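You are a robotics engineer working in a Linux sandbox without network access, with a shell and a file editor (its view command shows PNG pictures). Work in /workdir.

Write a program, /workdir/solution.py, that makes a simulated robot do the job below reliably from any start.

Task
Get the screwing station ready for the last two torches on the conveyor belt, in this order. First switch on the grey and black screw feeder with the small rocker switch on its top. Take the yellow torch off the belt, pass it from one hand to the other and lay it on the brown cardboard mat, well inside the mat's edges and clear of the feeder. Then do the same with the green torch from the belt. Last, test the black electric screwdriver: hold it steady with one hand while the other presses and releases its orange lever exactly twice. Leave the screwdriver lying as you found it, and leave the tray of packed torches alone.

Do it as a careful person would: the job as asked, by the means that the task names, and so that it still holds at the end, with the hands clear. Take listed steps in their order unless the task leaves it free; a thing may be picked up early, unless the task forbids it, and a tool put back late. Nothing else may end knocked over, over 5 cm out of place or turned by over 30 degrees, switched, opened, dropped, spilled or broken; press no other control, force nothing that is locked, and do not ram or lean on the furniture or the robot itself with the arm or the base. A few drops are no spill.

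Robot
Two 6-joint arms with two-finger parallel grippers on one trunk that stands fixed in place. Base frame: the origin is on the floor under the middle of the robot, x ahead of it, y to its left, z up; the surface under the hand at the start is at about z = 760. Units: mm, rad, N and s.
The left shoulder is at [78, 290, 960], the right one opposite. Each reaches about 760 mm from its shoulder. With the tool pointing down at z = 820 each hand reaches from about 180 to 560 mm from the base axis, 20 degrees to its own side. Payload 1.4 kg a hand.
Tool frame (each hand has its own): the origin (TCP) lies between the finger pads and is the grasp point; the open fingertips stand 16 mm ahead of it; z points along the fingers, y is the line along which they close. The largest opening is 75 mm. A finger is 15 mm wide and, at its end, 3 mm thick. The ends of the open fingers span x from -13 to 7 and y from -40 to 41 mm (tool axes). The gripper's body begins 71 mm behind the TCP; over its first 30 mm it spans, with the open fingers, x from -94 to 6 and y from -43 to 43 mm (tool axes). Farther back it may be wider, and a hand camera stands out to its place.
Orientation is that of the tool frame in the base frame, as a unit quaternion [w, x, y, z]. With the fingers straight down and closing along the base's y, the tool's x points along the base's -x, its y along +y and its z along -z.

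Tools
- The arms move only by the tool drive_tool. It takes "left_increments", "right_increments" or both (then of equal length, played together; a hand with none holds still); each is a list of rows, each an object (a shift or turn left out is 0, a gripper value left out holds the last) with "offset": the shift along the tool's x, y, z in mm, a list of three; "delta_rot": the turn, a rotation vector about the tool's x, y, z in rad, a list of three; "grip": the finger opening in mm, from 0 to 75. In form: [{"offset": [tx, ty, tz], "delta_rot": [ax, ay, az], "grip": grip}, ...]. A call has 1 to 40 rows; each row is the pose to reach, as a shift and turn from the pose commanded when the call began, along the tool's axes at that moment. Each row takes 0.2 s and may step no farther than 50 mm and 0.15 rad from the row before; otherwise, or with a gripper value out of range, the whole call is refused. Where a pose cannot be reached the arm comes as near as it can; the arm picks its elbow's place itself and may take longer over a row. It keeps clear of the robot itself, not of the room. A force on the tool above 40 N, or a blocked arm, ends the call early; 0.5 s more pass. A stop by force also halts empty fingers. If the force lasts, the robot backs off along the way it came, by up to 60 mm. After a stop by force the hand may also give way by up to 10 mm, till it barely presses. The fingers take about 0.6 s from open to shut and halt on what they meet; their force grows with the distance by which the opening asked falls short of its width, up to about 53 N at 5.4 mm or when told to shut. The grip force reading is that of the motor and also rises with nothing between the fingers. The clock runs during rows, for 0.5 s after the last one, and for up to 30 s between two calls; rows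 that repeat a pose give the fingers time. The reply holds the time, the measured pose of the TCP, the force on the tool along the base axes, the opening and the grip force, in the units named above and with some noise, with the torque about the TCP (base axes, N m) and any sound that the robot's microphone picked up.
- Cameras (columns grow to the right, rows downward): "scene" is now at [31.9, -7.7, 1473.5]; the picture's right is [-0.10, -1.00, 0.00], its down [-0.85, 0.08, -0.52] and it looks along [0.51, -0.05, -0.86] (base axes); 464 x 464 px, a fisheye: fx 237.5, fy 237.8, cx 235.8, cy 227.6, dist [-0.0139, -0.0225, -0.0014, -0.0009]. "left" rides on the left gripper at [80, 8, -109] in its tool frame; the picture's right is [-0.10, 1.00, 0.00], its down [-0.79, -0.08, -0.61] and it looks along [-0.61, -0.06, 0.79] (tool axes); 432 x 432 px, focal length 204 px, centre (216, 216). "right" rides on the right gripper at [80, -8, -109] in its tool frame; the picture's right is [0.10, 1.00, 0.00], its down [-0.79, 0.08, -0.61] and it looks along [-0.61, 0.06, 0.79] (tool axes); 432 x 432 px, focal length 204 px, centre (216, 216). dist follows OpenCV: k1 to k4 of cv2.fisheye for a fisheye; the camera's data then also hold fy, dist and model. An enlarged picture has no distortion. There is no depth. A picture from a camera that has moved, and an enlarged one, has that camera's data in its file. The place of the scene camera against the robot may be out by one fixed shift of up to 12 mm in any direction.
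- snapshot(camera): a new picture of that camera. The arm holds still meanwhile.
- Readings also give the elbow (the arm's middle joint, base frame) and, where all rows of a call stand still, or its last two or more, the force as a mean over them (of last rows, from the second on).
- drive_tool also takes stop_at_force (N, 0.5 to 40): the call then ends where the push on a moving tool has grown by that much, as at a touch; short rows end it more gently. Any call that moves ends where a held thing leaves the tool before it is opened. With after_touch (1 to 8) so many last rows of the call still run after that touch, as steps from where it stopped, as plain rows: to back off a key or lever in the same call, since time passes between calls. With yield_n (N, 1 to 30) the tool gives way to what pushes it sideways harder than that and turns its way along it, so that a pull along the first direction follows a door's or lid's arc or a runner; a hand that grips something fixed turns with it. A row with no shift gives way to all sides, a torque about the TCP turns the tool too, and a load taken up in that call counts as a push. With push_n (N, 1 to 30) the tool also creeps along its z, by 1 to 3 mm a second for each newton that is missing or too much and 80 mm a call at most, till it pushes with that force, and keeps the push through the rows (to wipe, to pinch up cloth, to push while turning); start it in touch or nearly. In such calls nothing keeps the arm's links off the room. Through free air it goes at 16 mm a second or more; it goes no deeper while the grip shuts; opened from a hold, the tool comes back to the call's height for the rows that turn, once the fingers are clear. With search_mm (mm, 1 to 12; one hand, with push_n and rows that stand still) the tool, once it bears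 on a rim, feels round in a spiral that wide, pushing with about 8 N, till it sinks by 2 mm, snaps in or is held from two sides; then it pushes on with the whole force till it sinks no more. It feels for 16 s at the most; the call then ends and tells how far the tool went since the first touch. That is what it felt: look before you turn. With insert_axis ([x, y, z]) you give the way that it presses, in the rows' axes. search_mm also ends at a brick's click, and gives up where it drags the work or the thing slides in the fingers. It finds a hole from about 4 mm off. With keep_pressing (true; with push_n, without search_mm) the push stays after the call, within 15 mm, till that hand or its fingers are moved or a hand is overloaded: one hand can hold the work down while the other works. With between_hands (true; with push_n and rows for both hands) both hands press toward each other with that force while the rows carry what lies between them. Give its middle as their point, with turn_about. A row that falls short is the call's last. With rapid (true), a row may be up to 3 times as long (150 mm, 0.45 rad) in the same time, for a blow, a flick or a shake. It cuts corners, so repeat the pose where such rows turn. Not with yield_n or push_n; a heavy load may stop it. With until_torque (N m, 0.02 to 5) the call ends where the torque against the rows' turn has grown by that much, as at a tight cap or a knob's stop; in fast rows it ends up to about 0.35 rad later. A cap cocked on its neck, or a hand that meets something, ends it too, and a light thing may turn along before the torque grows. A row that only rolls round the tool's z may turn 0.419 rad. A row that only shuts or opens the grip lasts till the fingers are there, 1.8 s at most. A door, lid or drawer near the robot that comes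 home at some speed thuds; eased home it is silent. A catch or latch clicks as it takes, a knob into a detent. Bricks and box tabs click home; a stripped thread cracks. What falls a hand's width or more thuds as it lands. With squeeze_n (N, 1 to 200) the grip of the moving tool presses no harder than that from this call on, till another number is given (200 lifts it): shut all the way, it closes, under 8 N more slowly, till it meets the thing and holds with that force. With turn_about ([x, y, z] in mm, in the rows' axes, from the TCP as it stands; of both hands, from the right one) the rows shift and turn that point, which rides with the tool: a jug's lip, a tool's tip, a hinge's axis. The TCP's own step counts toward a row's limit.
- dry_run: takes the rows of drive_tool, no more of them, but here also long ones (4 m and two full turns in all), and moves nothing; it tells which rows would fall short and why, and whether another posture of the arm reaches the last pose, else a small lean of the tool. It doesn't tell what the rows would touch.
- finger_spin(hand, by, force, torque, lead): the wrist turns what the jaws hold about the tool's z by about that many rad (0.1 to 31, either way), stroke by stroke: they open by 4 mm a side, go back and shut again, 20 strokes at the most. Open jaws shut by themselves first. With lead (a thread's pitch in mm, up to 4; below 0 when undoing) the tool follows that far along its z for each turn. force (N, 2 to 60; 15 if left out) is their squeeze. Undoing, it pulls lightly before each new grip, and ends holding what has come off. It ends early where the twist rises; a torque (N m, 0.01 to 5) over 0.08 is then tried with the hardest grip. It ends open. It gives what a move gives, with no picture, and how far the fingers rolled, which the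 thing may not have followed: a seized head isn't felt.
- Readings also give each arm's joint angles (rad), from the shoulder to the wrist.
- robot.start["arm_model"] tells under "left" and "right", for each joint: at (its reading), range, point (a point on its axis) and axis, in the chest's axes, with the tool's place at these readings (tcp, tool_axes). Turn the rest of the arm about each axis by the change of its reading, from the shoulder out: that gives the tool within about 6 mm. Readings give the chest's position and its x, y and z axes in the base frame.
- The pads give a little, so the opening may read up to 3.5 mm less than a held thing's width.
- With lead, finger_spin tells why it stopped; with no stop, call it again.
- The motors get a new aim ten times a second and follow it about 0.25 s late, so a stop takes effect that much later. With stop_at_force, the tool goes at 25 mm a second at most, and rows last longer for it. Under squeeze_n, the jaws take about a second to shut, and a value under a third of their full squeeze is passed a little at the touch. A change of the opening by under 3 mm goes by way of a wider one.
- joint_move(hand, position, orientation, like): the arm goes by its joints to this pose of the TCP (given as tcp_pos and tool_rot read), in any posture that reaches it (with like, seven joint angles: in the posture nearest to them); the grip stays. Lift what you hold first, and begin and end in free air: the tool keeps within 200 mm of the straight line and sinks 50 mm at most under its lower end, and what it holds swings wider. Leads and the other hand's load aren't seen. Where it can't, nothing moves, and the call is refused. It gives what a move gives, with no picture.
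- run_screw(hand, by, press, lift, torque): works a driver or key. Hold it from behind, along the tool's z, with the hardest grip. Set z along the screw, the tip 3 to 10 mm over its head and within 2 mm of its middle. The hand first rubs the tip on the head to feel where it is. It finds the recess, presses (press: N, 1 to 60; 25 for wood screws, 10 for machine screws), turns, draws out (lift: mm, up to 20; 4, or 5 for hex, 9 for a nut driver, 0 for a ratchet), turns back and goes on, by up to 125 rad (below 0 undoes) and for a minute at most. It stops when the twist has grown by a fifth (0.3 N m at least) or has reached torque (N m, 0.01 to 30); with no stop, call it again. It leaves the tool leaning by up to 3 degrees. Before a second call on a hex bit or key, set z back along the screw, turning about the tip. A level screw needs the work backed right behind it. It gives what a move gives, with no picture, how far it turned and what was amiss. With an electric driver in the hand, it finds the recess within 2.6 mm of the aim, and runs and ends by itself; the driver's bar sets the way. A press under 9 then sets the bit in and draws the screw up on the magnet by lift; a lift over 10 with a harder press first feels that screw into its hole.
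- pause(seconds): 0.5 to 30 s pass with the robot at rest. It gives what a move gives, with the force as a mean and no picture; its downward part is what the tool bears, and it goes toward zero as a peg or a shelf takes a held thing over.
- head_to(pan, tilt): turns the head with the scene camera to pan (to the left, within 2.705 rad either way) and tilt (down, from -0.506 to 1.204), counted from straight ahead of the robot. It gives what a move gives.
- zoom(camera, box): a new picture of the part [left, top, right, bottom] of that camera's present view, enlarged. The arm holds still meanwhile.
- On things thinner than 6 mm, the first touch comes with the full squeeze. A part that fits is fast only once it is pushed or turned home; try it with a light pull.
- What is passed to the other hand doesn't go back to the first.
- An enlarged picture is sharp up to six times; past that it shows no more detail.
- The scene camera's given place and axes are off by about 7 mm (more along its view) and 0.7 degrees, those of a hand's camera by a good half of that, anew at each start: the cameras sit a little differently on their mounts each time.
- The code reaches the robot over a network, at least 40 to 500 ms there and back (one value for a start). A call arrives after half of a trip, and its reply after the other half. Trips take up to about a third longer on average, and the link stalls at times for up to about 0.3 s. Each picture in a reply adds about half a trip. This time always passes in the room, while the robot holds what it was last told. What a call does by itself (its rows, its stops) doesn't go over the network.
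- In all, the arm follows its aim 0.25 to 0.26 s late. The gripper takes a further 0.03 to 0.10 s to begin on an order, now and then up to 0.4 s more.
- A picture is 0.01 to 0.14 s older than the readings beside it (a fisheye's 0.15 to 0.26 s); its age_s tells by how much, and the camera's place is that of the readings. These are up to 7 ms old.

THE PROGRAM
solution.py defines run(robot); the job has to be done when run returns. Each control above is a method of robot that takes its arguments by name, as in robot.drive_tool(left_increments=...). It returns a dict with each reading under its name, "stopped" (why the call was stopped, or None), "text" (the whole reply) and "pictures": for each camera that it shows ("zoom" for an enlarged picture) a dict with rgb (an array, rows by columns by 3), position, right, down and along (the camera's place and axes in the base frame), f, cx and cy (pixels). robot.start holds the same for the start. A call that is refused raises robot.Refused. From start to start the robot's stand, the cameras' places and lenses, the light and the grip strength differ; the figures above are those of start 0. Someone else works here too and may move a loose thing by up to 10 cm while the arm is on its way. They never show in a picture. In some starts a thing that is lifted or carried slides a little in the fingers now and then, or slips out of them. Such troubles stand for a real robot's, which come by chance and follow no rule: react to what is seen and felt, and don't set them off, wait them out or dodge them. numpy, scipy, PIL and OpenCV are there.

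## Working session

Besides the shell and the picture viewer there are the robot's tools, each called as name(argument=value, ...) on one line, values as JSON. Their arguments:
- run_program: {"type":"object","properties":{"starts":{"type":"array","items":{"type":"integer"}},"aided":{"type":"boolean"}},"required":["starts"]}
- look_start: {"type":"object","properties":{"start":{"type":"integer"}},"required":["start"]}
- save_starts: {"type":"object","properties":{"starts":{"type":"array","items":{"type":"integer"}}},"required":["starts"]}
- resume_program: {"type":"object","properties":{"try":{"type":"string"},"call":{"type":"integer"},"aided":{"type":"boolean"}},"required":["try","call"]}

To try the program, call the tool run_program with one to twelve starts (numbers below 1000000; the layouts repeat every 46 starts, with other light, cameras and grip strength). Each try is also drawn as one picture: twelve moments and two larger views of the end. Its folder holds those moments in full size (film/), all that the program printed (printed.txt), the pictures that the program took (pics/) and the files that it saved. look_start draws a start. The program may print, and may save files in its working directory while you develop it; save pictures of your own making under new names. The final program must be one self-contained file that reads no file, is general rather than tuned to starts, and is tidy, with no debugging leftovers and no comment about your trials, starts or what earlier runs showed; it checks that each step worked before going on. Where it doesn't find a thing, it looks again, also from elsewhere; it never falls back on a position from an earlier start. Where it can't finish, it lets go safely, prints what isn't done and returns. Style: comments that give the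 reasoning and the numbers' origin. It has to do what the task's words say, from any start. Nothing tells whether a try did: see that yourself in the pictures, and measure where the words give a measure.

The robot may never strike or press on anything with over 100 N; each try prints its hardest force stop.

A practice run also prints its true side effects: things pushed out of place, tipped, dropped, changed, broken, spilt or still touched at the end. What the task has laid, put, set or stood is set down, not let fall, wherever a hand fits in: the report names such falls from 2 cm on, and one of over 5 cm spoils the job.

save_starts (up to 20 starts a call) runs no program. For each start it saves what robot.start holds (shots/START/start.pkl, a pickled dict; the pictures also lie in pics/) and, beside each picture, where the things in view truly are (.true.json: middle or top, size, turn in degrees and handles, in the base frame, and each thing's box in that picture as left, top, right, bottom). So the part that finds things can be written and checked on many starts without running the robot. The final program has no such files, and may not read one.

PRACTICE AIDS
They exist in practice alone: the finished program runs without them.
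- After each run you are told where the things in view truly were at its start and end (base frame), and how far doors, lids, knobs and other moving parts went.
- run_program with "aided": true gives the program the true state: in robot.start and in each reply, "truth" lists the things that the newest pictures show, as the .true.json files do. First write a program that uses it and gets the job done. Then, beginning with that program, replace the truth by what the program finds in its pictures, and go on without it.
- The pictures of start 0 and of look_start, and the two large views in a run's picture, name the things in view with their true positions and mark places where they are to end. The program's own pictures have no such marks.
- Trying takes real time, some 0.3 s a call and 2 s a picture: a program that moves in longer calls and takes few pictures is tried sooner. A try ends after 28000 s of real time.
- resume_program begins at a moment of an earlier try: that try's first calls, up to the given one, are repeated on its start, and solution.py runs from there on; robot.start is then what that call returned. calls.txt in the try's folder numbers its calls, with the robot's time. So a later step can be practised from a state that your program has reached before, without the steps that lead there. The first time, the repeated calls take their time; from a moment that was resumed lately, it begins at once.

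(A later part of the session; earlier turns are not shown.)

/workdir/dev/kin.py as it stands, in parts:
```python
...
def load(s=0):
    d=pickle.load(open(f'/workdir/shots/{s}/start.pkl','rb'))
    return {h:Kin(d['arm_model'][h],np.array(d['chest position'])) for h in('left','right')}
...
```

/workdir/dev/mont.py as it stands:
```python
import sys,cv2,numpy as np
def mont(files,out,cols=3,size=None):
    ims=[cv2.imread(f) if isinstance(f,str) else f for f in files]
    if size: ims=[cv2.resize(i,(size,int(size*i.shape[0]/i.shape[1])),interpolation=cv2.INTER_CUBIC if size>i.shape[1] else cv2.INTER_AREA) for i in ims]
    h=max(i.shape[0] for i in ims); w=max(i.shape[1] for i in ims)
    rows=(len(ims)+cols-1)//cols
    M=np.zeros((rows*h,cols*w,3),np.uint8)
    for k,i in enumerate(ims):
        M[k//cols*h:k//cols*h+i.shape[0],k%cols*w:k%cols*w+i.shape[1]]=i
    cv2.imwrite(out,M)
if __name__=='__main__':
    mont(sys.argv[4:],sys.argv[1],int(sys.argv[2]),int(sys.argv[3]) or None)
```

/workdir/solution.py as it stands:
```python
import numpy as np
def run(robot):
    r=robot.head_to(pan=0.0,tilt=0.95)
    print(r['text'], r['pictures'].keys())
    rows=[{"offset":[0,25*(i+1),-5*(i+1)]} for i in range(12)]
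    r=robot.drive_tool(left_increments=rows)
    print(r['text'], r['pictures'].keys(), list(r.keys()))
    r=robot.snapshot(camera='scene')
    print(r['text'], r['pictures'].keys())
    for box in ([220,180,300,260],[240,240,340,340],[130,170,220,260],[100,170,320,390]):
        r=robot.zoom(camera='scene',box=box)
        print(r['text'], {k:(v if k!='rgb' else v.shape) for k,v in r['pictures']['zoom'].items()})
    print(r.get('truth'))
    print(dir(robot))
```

View /workdir/runs/005_start0/film.png

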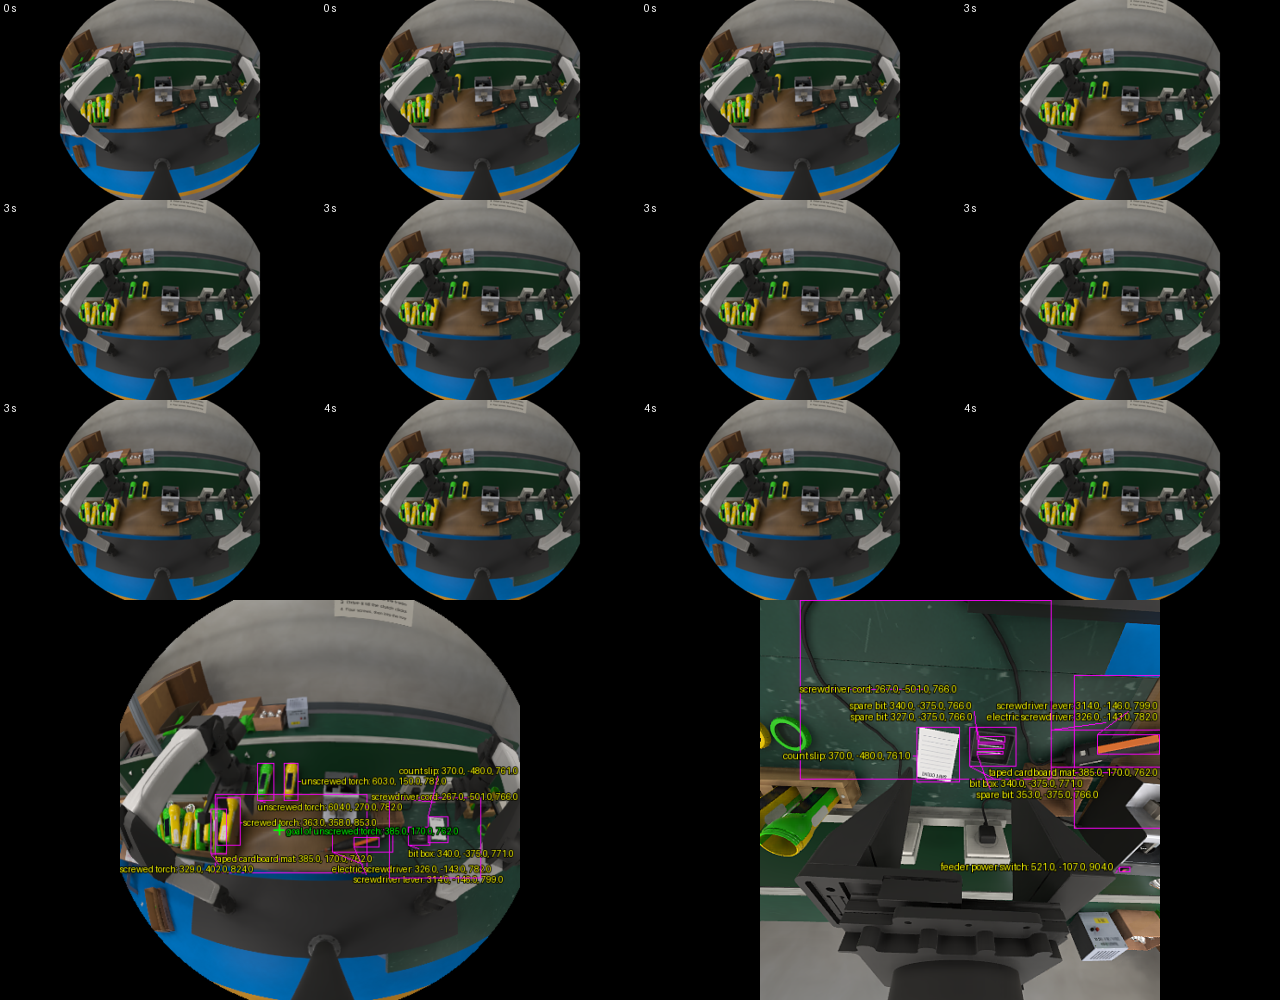

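```bash
cd /workdir; cat > dev/lib0.py <<'E'
import numpy as np, cv2, pickle
from scipy.spatial.transform import Rotation as Rot
np.set_printoptions(precision=1,suppress=True,linewidth=170)
DOWN=np.diag([-1.,1,-1])
def ori(yaw=0,pitch=0,roll=0,side=0):
    return Rot.from_euler('z',yaw,degrees=True).as_matrix()@Rot.from_euler('y',-pitch,degrees=True).as_matrix()@Rot.from_euler('x',side,degrees=True).as_matrix()@DOWN@Rot.from_euler('z',roll,degrees=True).as_matrix()
def project(c,P):
    d=(np.atleast_2d(P)-c['position'])@np.array([c['right'],c['down'],c['along']]).T
    if c.get('model')=='fisheye':
        r=np.hypot(d[:,0],d[:,1])+1e-9; t=np.arctan2(r,d[:,2]); k=c['dist']
        td=t*(1+k[0]*t**2+k[1]*t**4+k[2]*t**6+k[3]*t**8)
        return np.c_[c['cx']+c['f']*td*d[:,0]/r,c['cy']+c['fy']*td*d[:,1]/r]
    return np.c_[c['cx']+c['f']*d[:,0]/d[:,2],c['cy']+c['f']*d[:,1]/d[:,2]]
class B:
    def __init__(s,robot):
        s.robot=robot; s.r=robot.start; s.log=[]; s.truth={}; s.scene=robot.start.get('pictures',{}).get('scene'); s.note(robot.start)
    def note(s,r):
        if 'left_tcp_pos' in r: s.r=r
        n=0
        for t in r.get('truth') or []:
            k=t['name']
            if k=='unscrewed torch': k+=str(n); n+=1
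            s.truth[k]=t
        return r
    def pose(s,h):
        q=s.r[h+'_tool_rot']
        return np.array(s.r[h+'_tcp_pos']),Rot.from_quat([*q[1:],q[0]]).as_matrix()
    def extra(s,r):
        std=('t:','left_','right_','chest','head pan','left joints allow','right joints allow')
        return [l for l in r['text'].split('\n') if not l.startswith(std)]
    def go(s,tg,grip={},step=30,hold=0,**kw):
        n=1; D={}
        for h,(p,R) in tg.items():
            p0,R0=s.pose(h)
            D[h]=(R0.T@(np.array(p)-p0),Rot.from_matrix(R0.T@R).as_rotvec())
            n=max(n,int(np.ceil(max(np.linalg.norm(D[h][0])/step,np.linalg.norm(D[h][1])/0.12))))
        a={}
        for h,(d,w) in D.items():
            rows=[{'offset':(d*(i+1)/n).tolist(),'delta_rot':(w*(i+1)/n).tolist()} for i in range(n)]
            if h in grip: rows[0]['grip']=grip[h]
            a[h+'_increments']=rows+[rows[-1]]*hold
        r=s.note(s.robot.drive_tool(**a,**kw))
        for h,(p,R) in tg.items():
            p1,R1=s.pose(h)
            print(r['t'],h,'at',p1,'err',p1-p,np.degrees(Rot.from_matrix(R1@R.T).as_rotvec()),'F',r[h+'_wrist_force'],r[h+'_opening'],r[h+'_gripper_force'],r['stopped'],s.extra(r))
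        return r
    def grip(s,h,g,**kw):
        r=s.note(s.robot.drive_tool(**{h+'_increments':[{'grip':g}]},**kw))
        print(r['t'],h,'grip',s.pose(h)[0],'F',r[h+'_wrist_force'],r[h+'_opening'],r[h+'_gripper_force'],r['stopped'],s.extra(r))
    def keep(s,tag,c):
        s.log.append(dict(tag=tag,pic=c,r={k:v for k,v in s.r.items() if k not in('pictures','truth')},truth=dict(s.truth)))
        return c
    def snap(s,cam,tag=''):
        r=s.note(s.robot.snapshot(camera=cam)); c=r['pictures'][cam]
        if cam=='scene': s.scene=c
        return s.keep(cam+' '+tag,c)
    def zoom(s,cam,box,tag=''):
        r=s.note(s.robot.zoom(camera=cam,box=[int(round(b)) for b in box]))
        return s.keep(cam+' zoom '+tag,r['pictures']['zoom'])
    def szoom(s,P,half,tag=''):
        u,v=project(s.scene,P)[0]; h=half/np.linalg.norm(np.array(P)-s.scene['position'])*s.scene['f']
        return s.zoom('scene',[u-h,v-h,u+h,v+h],tag)
    def save(s):
        pickle.dump(s.log,open('log.pkl','wb'))
E
cat > dev/e1.py <<'E'
def run(robot):
    b=B(robot)
    try:
        b.note(robot.head_to(pan=0.0,tilt=0.95)); b.snap('scene')
        T=np.array(b.truth['unscrewed torch0']['centre']); M=np.array(b.truth['taped cardboard mat']['top']); S=M+[136,-277,142]
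        R=ori(0,38); R2=ori(10,28)
        b.go({'left':(T+[-90,0,130],R),'right':(S+[-40,0,90],R2)},grip={'right':0})
        b.go({'left':(T+[-90,0,130],R),'right':(S+[-40,0,90],R2)})
        b.snap('left');b.snap('right')
        b.go({'left':(T+[-55,0,60],R),'right':(S+[-8,0,45],R2)})
        b.go({'left':(T+[-55,0,60],R),'right':(S+[-8,0,45],R2)})
        b.go({'left':(T+[-55,0,60],R),'right':(S+[-8,0,45],R2)})
        b.snap('left');b.snap('right')
        b.zoom('left',[136,110,296,270]);b.zoom('right',[156,130,276,250])
        b.szoom(T+[-55,0,60],130);b.szoom(S,100)
        b.go({'left':(T+[-90,0,170],R),'right':(S+[-80,0,100],R2)})
        b.go({'left':([330,80,980],ori(-90,40)),'right':([330,-80,980],ori(90,40))},grip={'right':75})
        b.go({'left':([330,80,980],ori(-90,40)),'right':([330,-80,980],ori(90,40))})
        b.snap('left');b.snap('right'); b.szoom([330,0,1030],260)
        print(robot.dry_run(right_increments=[{'offset':(ori(90,40).T@[0,5*i,0]).tolist()} for i in range(1,32)])['text'])
        b.go({'right':([250,-130,1020],ori(70,45))})
        b.go({'left':([380,120,1000],ori(-20,20))})
        b.snap('right'); b.zoom('right',[100,140,340,380]); b.szoom([350,120,1080],180)
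    finally:
        b.save()
E
cat dev/lib0.py dev/e1.py > solution.py
```

```text
(no output)
```

run_program(starts=[0], aided=true)

```text
start 0: the program ran to its end; ended at 23 s after 27 calls; force stops 0; side effects: none; picture: runs/006_start0/film.png
truly, at the start (base frame, mm): feeder power switch middle [521.0, -107.0, 904.0], turned to -12.0 degrees (shut -12.0, open 12.0); unscrewed torch middle [603.0, 150.0, 782.0], turned -90.0 degrees; taped cardboard mat top [385.0, 170.0, 762.0], turned -90.0 degrees; unscrewed torch middle [604.0, 270.0, 782.0], turned -90.0 degrees; electric screwdriver middle [326.0, -143.0, 782.0], turned -165.0 degrees; screwdriver lever middle [314.0, -146.0, 799.0], turned to -0.0 degrees (shut 0.0, open 4.0); screwdriver cord middle [267.0, -501.0, 766.0]; spare bit middle [327.0, -375.0, 766.0], turned 173.0 degrees; bit box middle [340.0, -375.0, 771.0], turned -94.0 degrees; spare bit middle [340.0, -375.0, 766.0], turned 176.0 degrees; torch plug slider middle [300.0, 353.0, 861.0], slid to 0.0 (shut 0.0, open 16.0); spare bit middle [353.0, -375.0, 766.0], turned 179.0 degrees; count slip middle [370.0, -480.0, 761.0], its own corners [[323.0, -436.0, 760.0], [313.0, -509.0, 760.0], [417.0, -524.0, 760.0], [427.0, -451.0, 760.0]], 100% lying open; torch switch middle [386.0, 354.0, 873.0], slid to -0.0 (shut 0.0, open 5.0); screwed torch middle [363.0, 358.0, 853.0], turned 92.0 degrees; screwdriver bit middle [293.0, -15.0, 781.0], turned to -0.0 degrees (shut 0.0, open 360.0)
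truly, at the end (base frame, mm): feeder power switch middle [521.0, -107.0, 904.0], turned to -12.0 degrees (shut -12.0, open 12.0); unscrewed torch middle [603.0, 150.0, 782.0], turned -90.0 degrees; taped cardboard mat top [385.0, 170.0, 762.0], turned -90.0 degrees; unscrewed torch middle [604.0, 270.0, 782.0], turned -90.0 degrees; electric screwdriver middle [326.0, -143.0, 782.0], turned -165.0 degrees; screwdriver lever middle [314.0, -146.0, 799.0], turned to -0.0 degrees (shut 0.0, open 4.0); screwdriver bit middle [293.0, -15.0, 781.0], turned to -0.0 degrees (shut 0.0, open 360.0); screw feeder middle [458.0, -58.0, 832.0], turned -94.0 degrees; torch switch middle [386.0, 354.0, 873.0], slid to -0.0 (shut 0.0, open 5.0); screwed torch middle [363.0, 358.0, 853.0], turned 92.0 degrees; torch plug slider middle [300.0, 353.0, 861.0], slid to 0.0 (shut 0.0, open 16.0); screw box middle [419.0, -243.0, 790.0], turned -88.0 degrees; screwed torch middle [375.0, 377.0, 791.0], turned -88.0 degrees; screwed torch middle [329.0, 402.0, 824.0], turned -63.0 degrees; bit box middle [340.0, -375.0, 771.0], turned -94.0 degrees; feeder cord middle [495.0, -271.0, 771.0]
truly, parts that move: feeder power switch turns from -12 (shut) to 12 (open) degrees: -12 at the start, -12 to -12 on the way, -12 at the end; screwdriver lever turns from 0 (shut) to 4 (open) degrees: -0 at the start, -0 to -0 on the way, -0 at the end; torch plug slider slides from 0 (shut) to 16 (open) mm: 0 at the start, 0 to 0 on the way, 0 at the end; torch switch slides from 0 (shut) to 5 (open) mm: -0 at the start, -0 to -0 on the way, -0 at the end; screwdriver bit turns from 0 (shut) to 360 (open) degrees: -0 at the start, -0 to -0 on the way, -0 at the end; direction switch slides from 0 (shut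) to 6 (open) mm: 0 at the start, 0 to 0 on the way, 0 at the end
4.8 left at [512.9 146.8 916.6] err [-0.1 -3.2  4.6] [-0.5 -0.3 -0.3] F [3.5, -2.7, 2.6] 75.0 0.1 None []
4.8 right at [ 477.3 -106.9  996. ] err [-3.7  0.1  2. ] [0.3 0.4 0.2] F [-6.7, -4.0, -3.6] 0.0 39.0 None []
5.7 left at [512.8 149.3 914. ] err [-0.2 -0.7  2. ] [ 0.  -0.3  0. ] F [-0.8, -0.7, 2.1] 75.0 0.0 None []
5.7 right at [ 481.3 -106.6  994.1] err [0.3 0.4 0.1] [-0.1  0.1 -0.1] F [-2.5, -2.4, -1.4] 0.0 39.1 None []
7.5 left at [544.5 157.8 836.1] err [-3.5  7.8 -5.9] [0.8 0.7 0.6] F [-6.7, 1.1, 0.0] 75.0 0.0 None []
7.5 right at [ 516.4 -109.1  951.5] err [ 3.4 -2.1  2.5] [-0.2 -0.7 -0.4] F [-1.8, -0.6, 0.7] 0.0 39.2 None []
8.5 left at [551.7 150.4 845.1] err [3.7 0.4 3.1] [-0.1 -0.4 -0. ] F [-7.0, 3.2, -1.1] 75.0 0.1 None []
8.5 right at [ 515.1 -106.4  951.6] err [2.1 0.6 2.6] [ 0.4 -0.6  0. ] F [-2.5, -2.5, -0.4] 0.0 39.0 None []
9.4 left at [549.2 149.4 842.3] err [ 1.2 -0.6  0.3] [-0.1 -0.3 -0.3] F [2.1, -0.8, 0.7] 75.0 0.1 None []
9.4 right at [ 512.6 -106.5  947.9] err [-0.4  0.5 -1.1] [-0.1  0.2  0.2] F [-3.5, -1.7, -0.7] 0.0 38.8 None []
12.6 left at [508.2 147.5 938. ] err [ -4.8  -2.5 -14. ] [ 0.2  1.4 -0.2] F [1.9, 1.2, -1.8] 75.0 0.1 None []
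12.6 right at [ 443.8 -105.   995.8] err [ 2.8  2.  -8.2] [-0.1  1.2  0.3] F [8.2, 4.4, 2.6] 0.0 39.2 None []
16.1 left at [334.2  81.7 984.7] err [4.2 1.7 4.7] [ 0.2 -0.5  0.7] F [-3.1, 1.4, -3.4] 75.0 0.1 None []
16.1 right at [329.8 -80.8 982. ] err [-0.2 -0.8  2. ] [-0.2 -0.6 -0.9] F [2.4, -0.9, -0.5] 74.7 0.1 None []
17.0 left at [331.5  78.9 984. ] err [ 1.5 -1.1  4. ] [ 0.1 -0.6 -0. ] F [0.9, 0.7, 1.3] 75.0 0.0 None []
17.0 right at [328.7 -80.4 981.9] err [-1.3 -0.4  1.9] [-0.1 -0.7  0.2] F [-0.2, 0.7, 0.7] 74.7 0.0 None []
every row is in reach
19.6 right at [ 251.6 -127.  1025.1] err [1.6 3.  5.1] [0.7 0.2 1.1] F [1.1, -1.3, 0.6] 74.7 0.1 None []
22.5 left at [375.8 118.2 999.6] err [-4.2 -1.8 -0.4] [-0.6 -0.  -0.9] F [-3.7, 3.4, -2.8] 75.0 0.2 None []
```

```bash
cd /workdir; ls runs/006_start0 runs/006_start0/pics | grep -v json | tr '\n' ' '; cd runs/006_start0/pics; python3 ../../../dev/mont.py /workdir/pics/m1.png 4 464 $(ls *.png | tail -n +4 | head -8);  python3 ../../../dev/mont.py /workdir/pics/m2.png 3 620 $(ls *.png | tail -n +12)
```

```text
runs/006_start0: calls.txt film film.png log.pkl pics printed.txt solution.py  runs/006_start0/pics: 000_left.png 000_right.png 000_scene.png 002_scene.png 005_left.png 006_right.png 011_left.png 012_right.png 013_zoom.png 014_zoom.png 015_zoom.png 016_zoom.png 021_left.png 022_right.png 023_zoom.png 028_right.png 029_zoom.png 031_zoom.png 
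```

View /workdir/pics/m1.png

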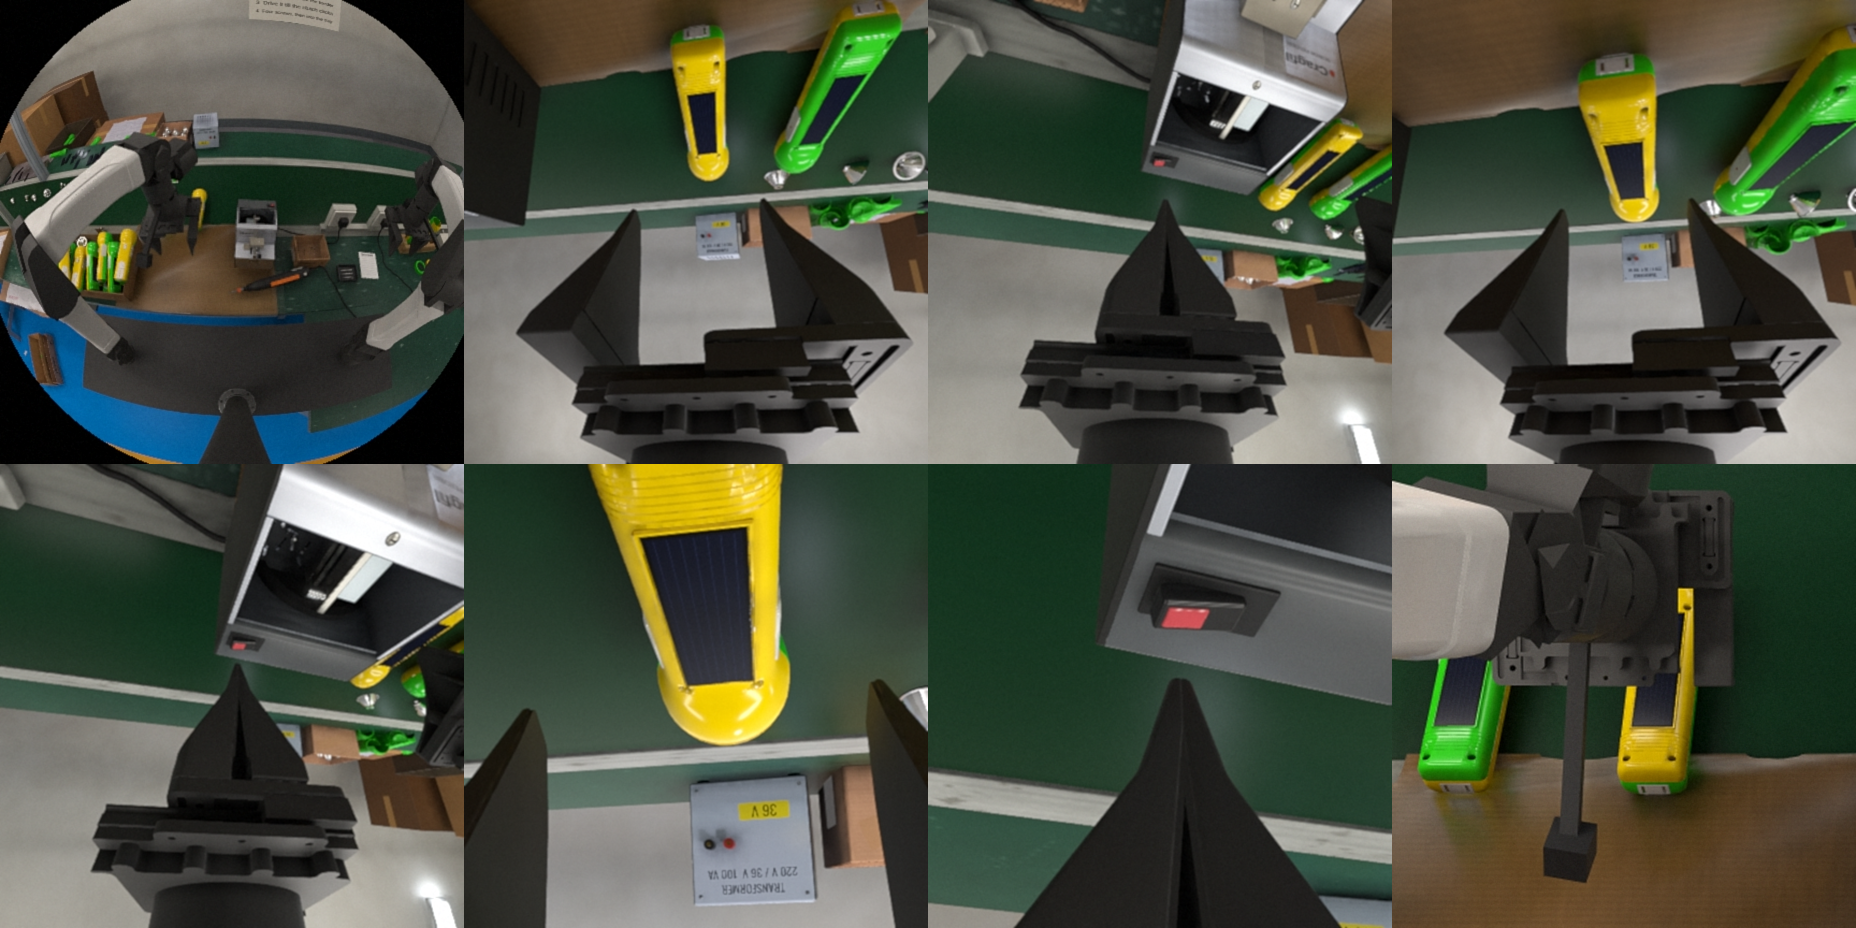

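View /workdir/pics/m2.png

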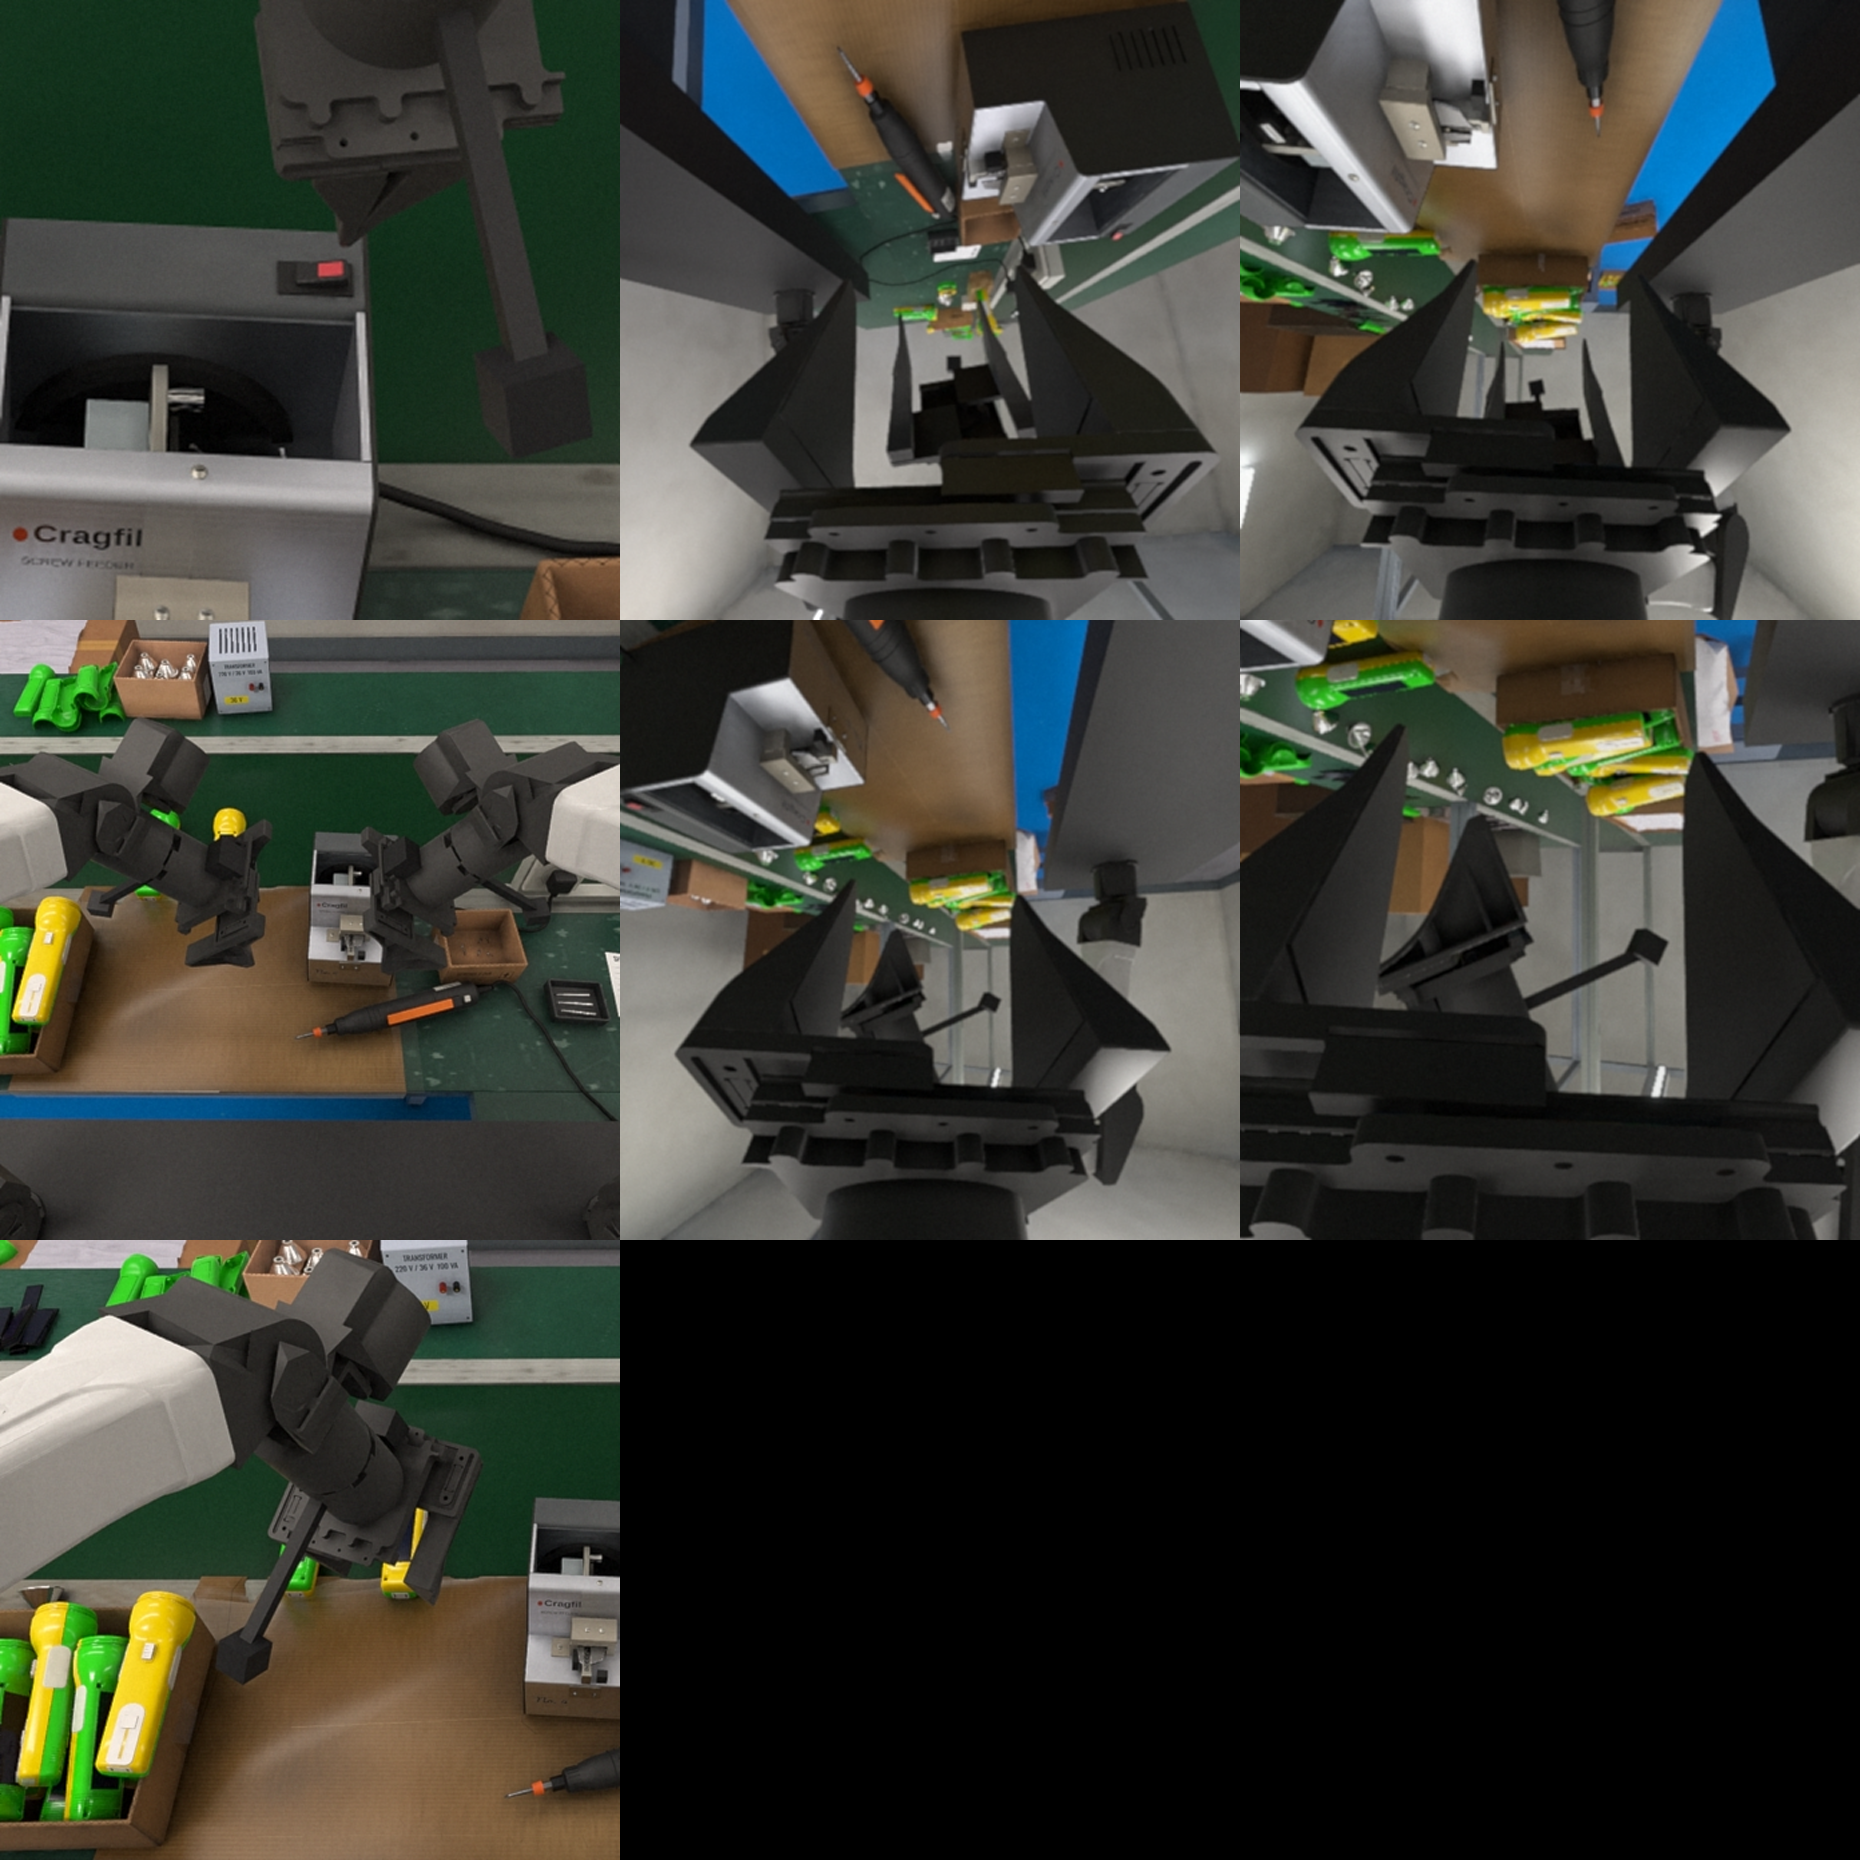

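```bash
cd /workdir; cat > dev/ov.py <<'E'
import sys; sys.path.insert(0,'dev')
from lib0 import *; from mont import mont
L=pickle.load(open(sys.argv[1]+'/log.pkl','rb'))
sel=[int(a) for a in sys.argv[3:]] or range(len(L))
ims=[]
def pose(r,h):
    q=r[h+'_tool_rot']; return np.array(r[h+'_tcp_pos']),Rot.from_quat([*q[1:],q[0]]).as_matrix()
for i in sel:
    e=L[i]; c=e['pic']; k=int(sys.argv[2])/c['rgb'].shape[0]
    im=cv2.resize((255*(c['rgb'][...,::-1]/255.)**0.6).astype(np.uint8),None,fx=k,fy=k,interpolation=cv2.INTER_CUBIC)
    def pl(P,col,closed=False):
        P=np.atleast_2d(np.array(P,float))
        if ((P-c['position'])@c['along']).min()<5: return
        uv=project(c,P)*k
        if len(uv)==1: cv2.drawMarker(im,tuple(int(a) for a in uv[0]),col,0,10)
        else: cv2.polylines(im,[uv.astype(np.int32)],closed,col,1)
    for n,t in e['truth'].items():
        if n.startswith('unscrewed'):
            C=np.array(t['centre']); pl([C+[-84,0,-4],C+[84,0,4]],(255,0,255)); pl(C,(255,0,255))
        elif n in('feeder power switch','screwdriver lever','screwdriver bit'):
            pl(t['centre'],(255,0,255)); pl(t['pivot'],(255,0,255))
    for h in('left','right'):
        p,R=pose(e['r'],h); w=e['r'][h+'_opening']/2
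        for s in(-1,1):
            pl(np.array([[7,s*w,16],[-13,s*w,0],[-94,s*w,-71],[6,s*w,-71]])@R.T+p,(255,255,0),True); pl(R@[0,s*w,0]+p,(255,255,0))
        pl(R@[80,8 if h=='left' else -8,-109]+p,(0,255,255))
    cv2.putText(im,f"{i} {e['tag']}",(5,15),0,0.5,(255,255,255))
    ims.append(im)
mont(ims,'pics/m1.png',max(1,1860//int(sys.argv[2])))
E
python3 dev/ov.py runs/006_start0 620 1 3 6 7 8 11 13 14 9
```

```text
(no output)
```

View /workdir/pics/m1.png

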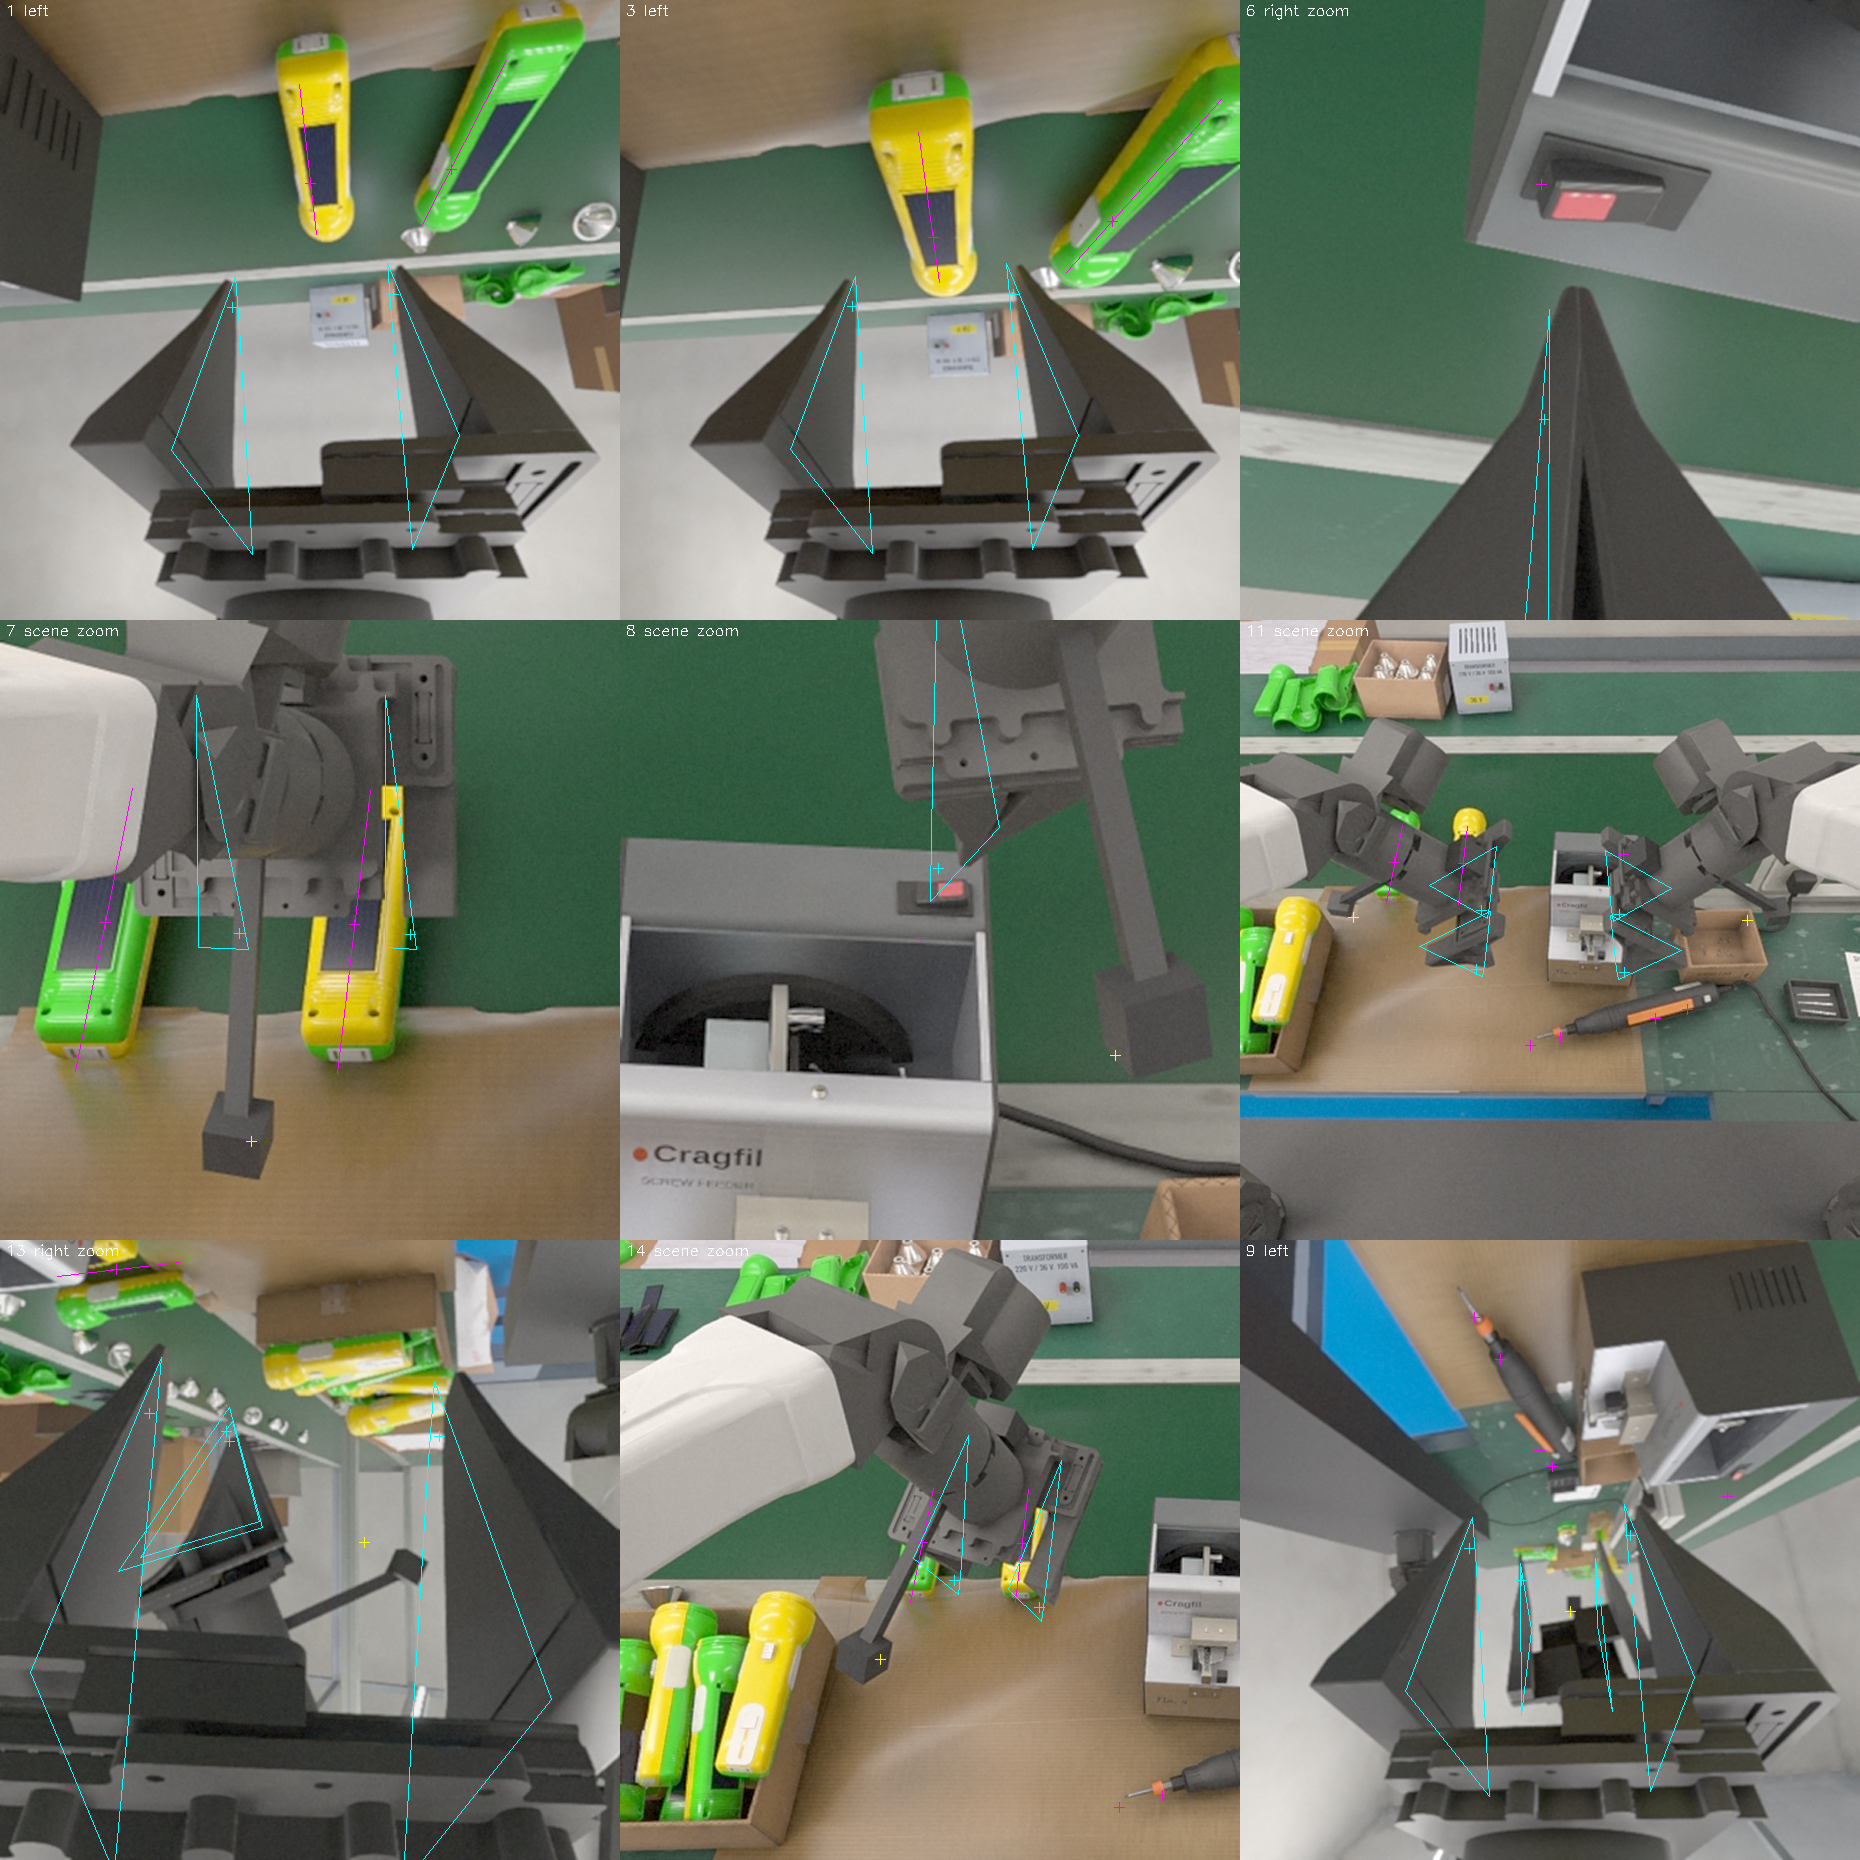

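```bash
cd /workdir; cat > dev/e2.py <<'E'
def run(robot):
    b=B(robot)
    try:
        b.note(robot.head_to(pan=0.0,tilt=0.95)); b.snap('scene')
        T=np.array(b.truth['unscrewed torch0']['centre']); M=np.array(b.truth['taped cardboard mat']['top']); S=M+[136,-277,142]
        R=ori(0,55)
        b.go({'left':([440,330,1020],R),'right':([440,-380,1020],R)})
        for h in('left','right'):
            b.snap(h,'open'); b.zoom(h,[126,110,306,290],'open')
        b.go({'left':b.pose('left'),'right':b.pose('right')},grip={'left':0,'right':0},hold=4)
        for h in('left','right'):
            b.zoom(h,[126,110,306,290],'shut')
        b.szoom(T+[0,60,0],150,'torches'); b.szoom(S+[-50,50,-20],130,'feeder'); b.szoom(b.truth['electric screwdriver']['centre'],170,'driver')
        b.szoom([420,0,780],400,'all')
    finally:
        b.save()
E
cat dev/lib0.py dev/e2.py > solution.py
```

```text
(no output)
```

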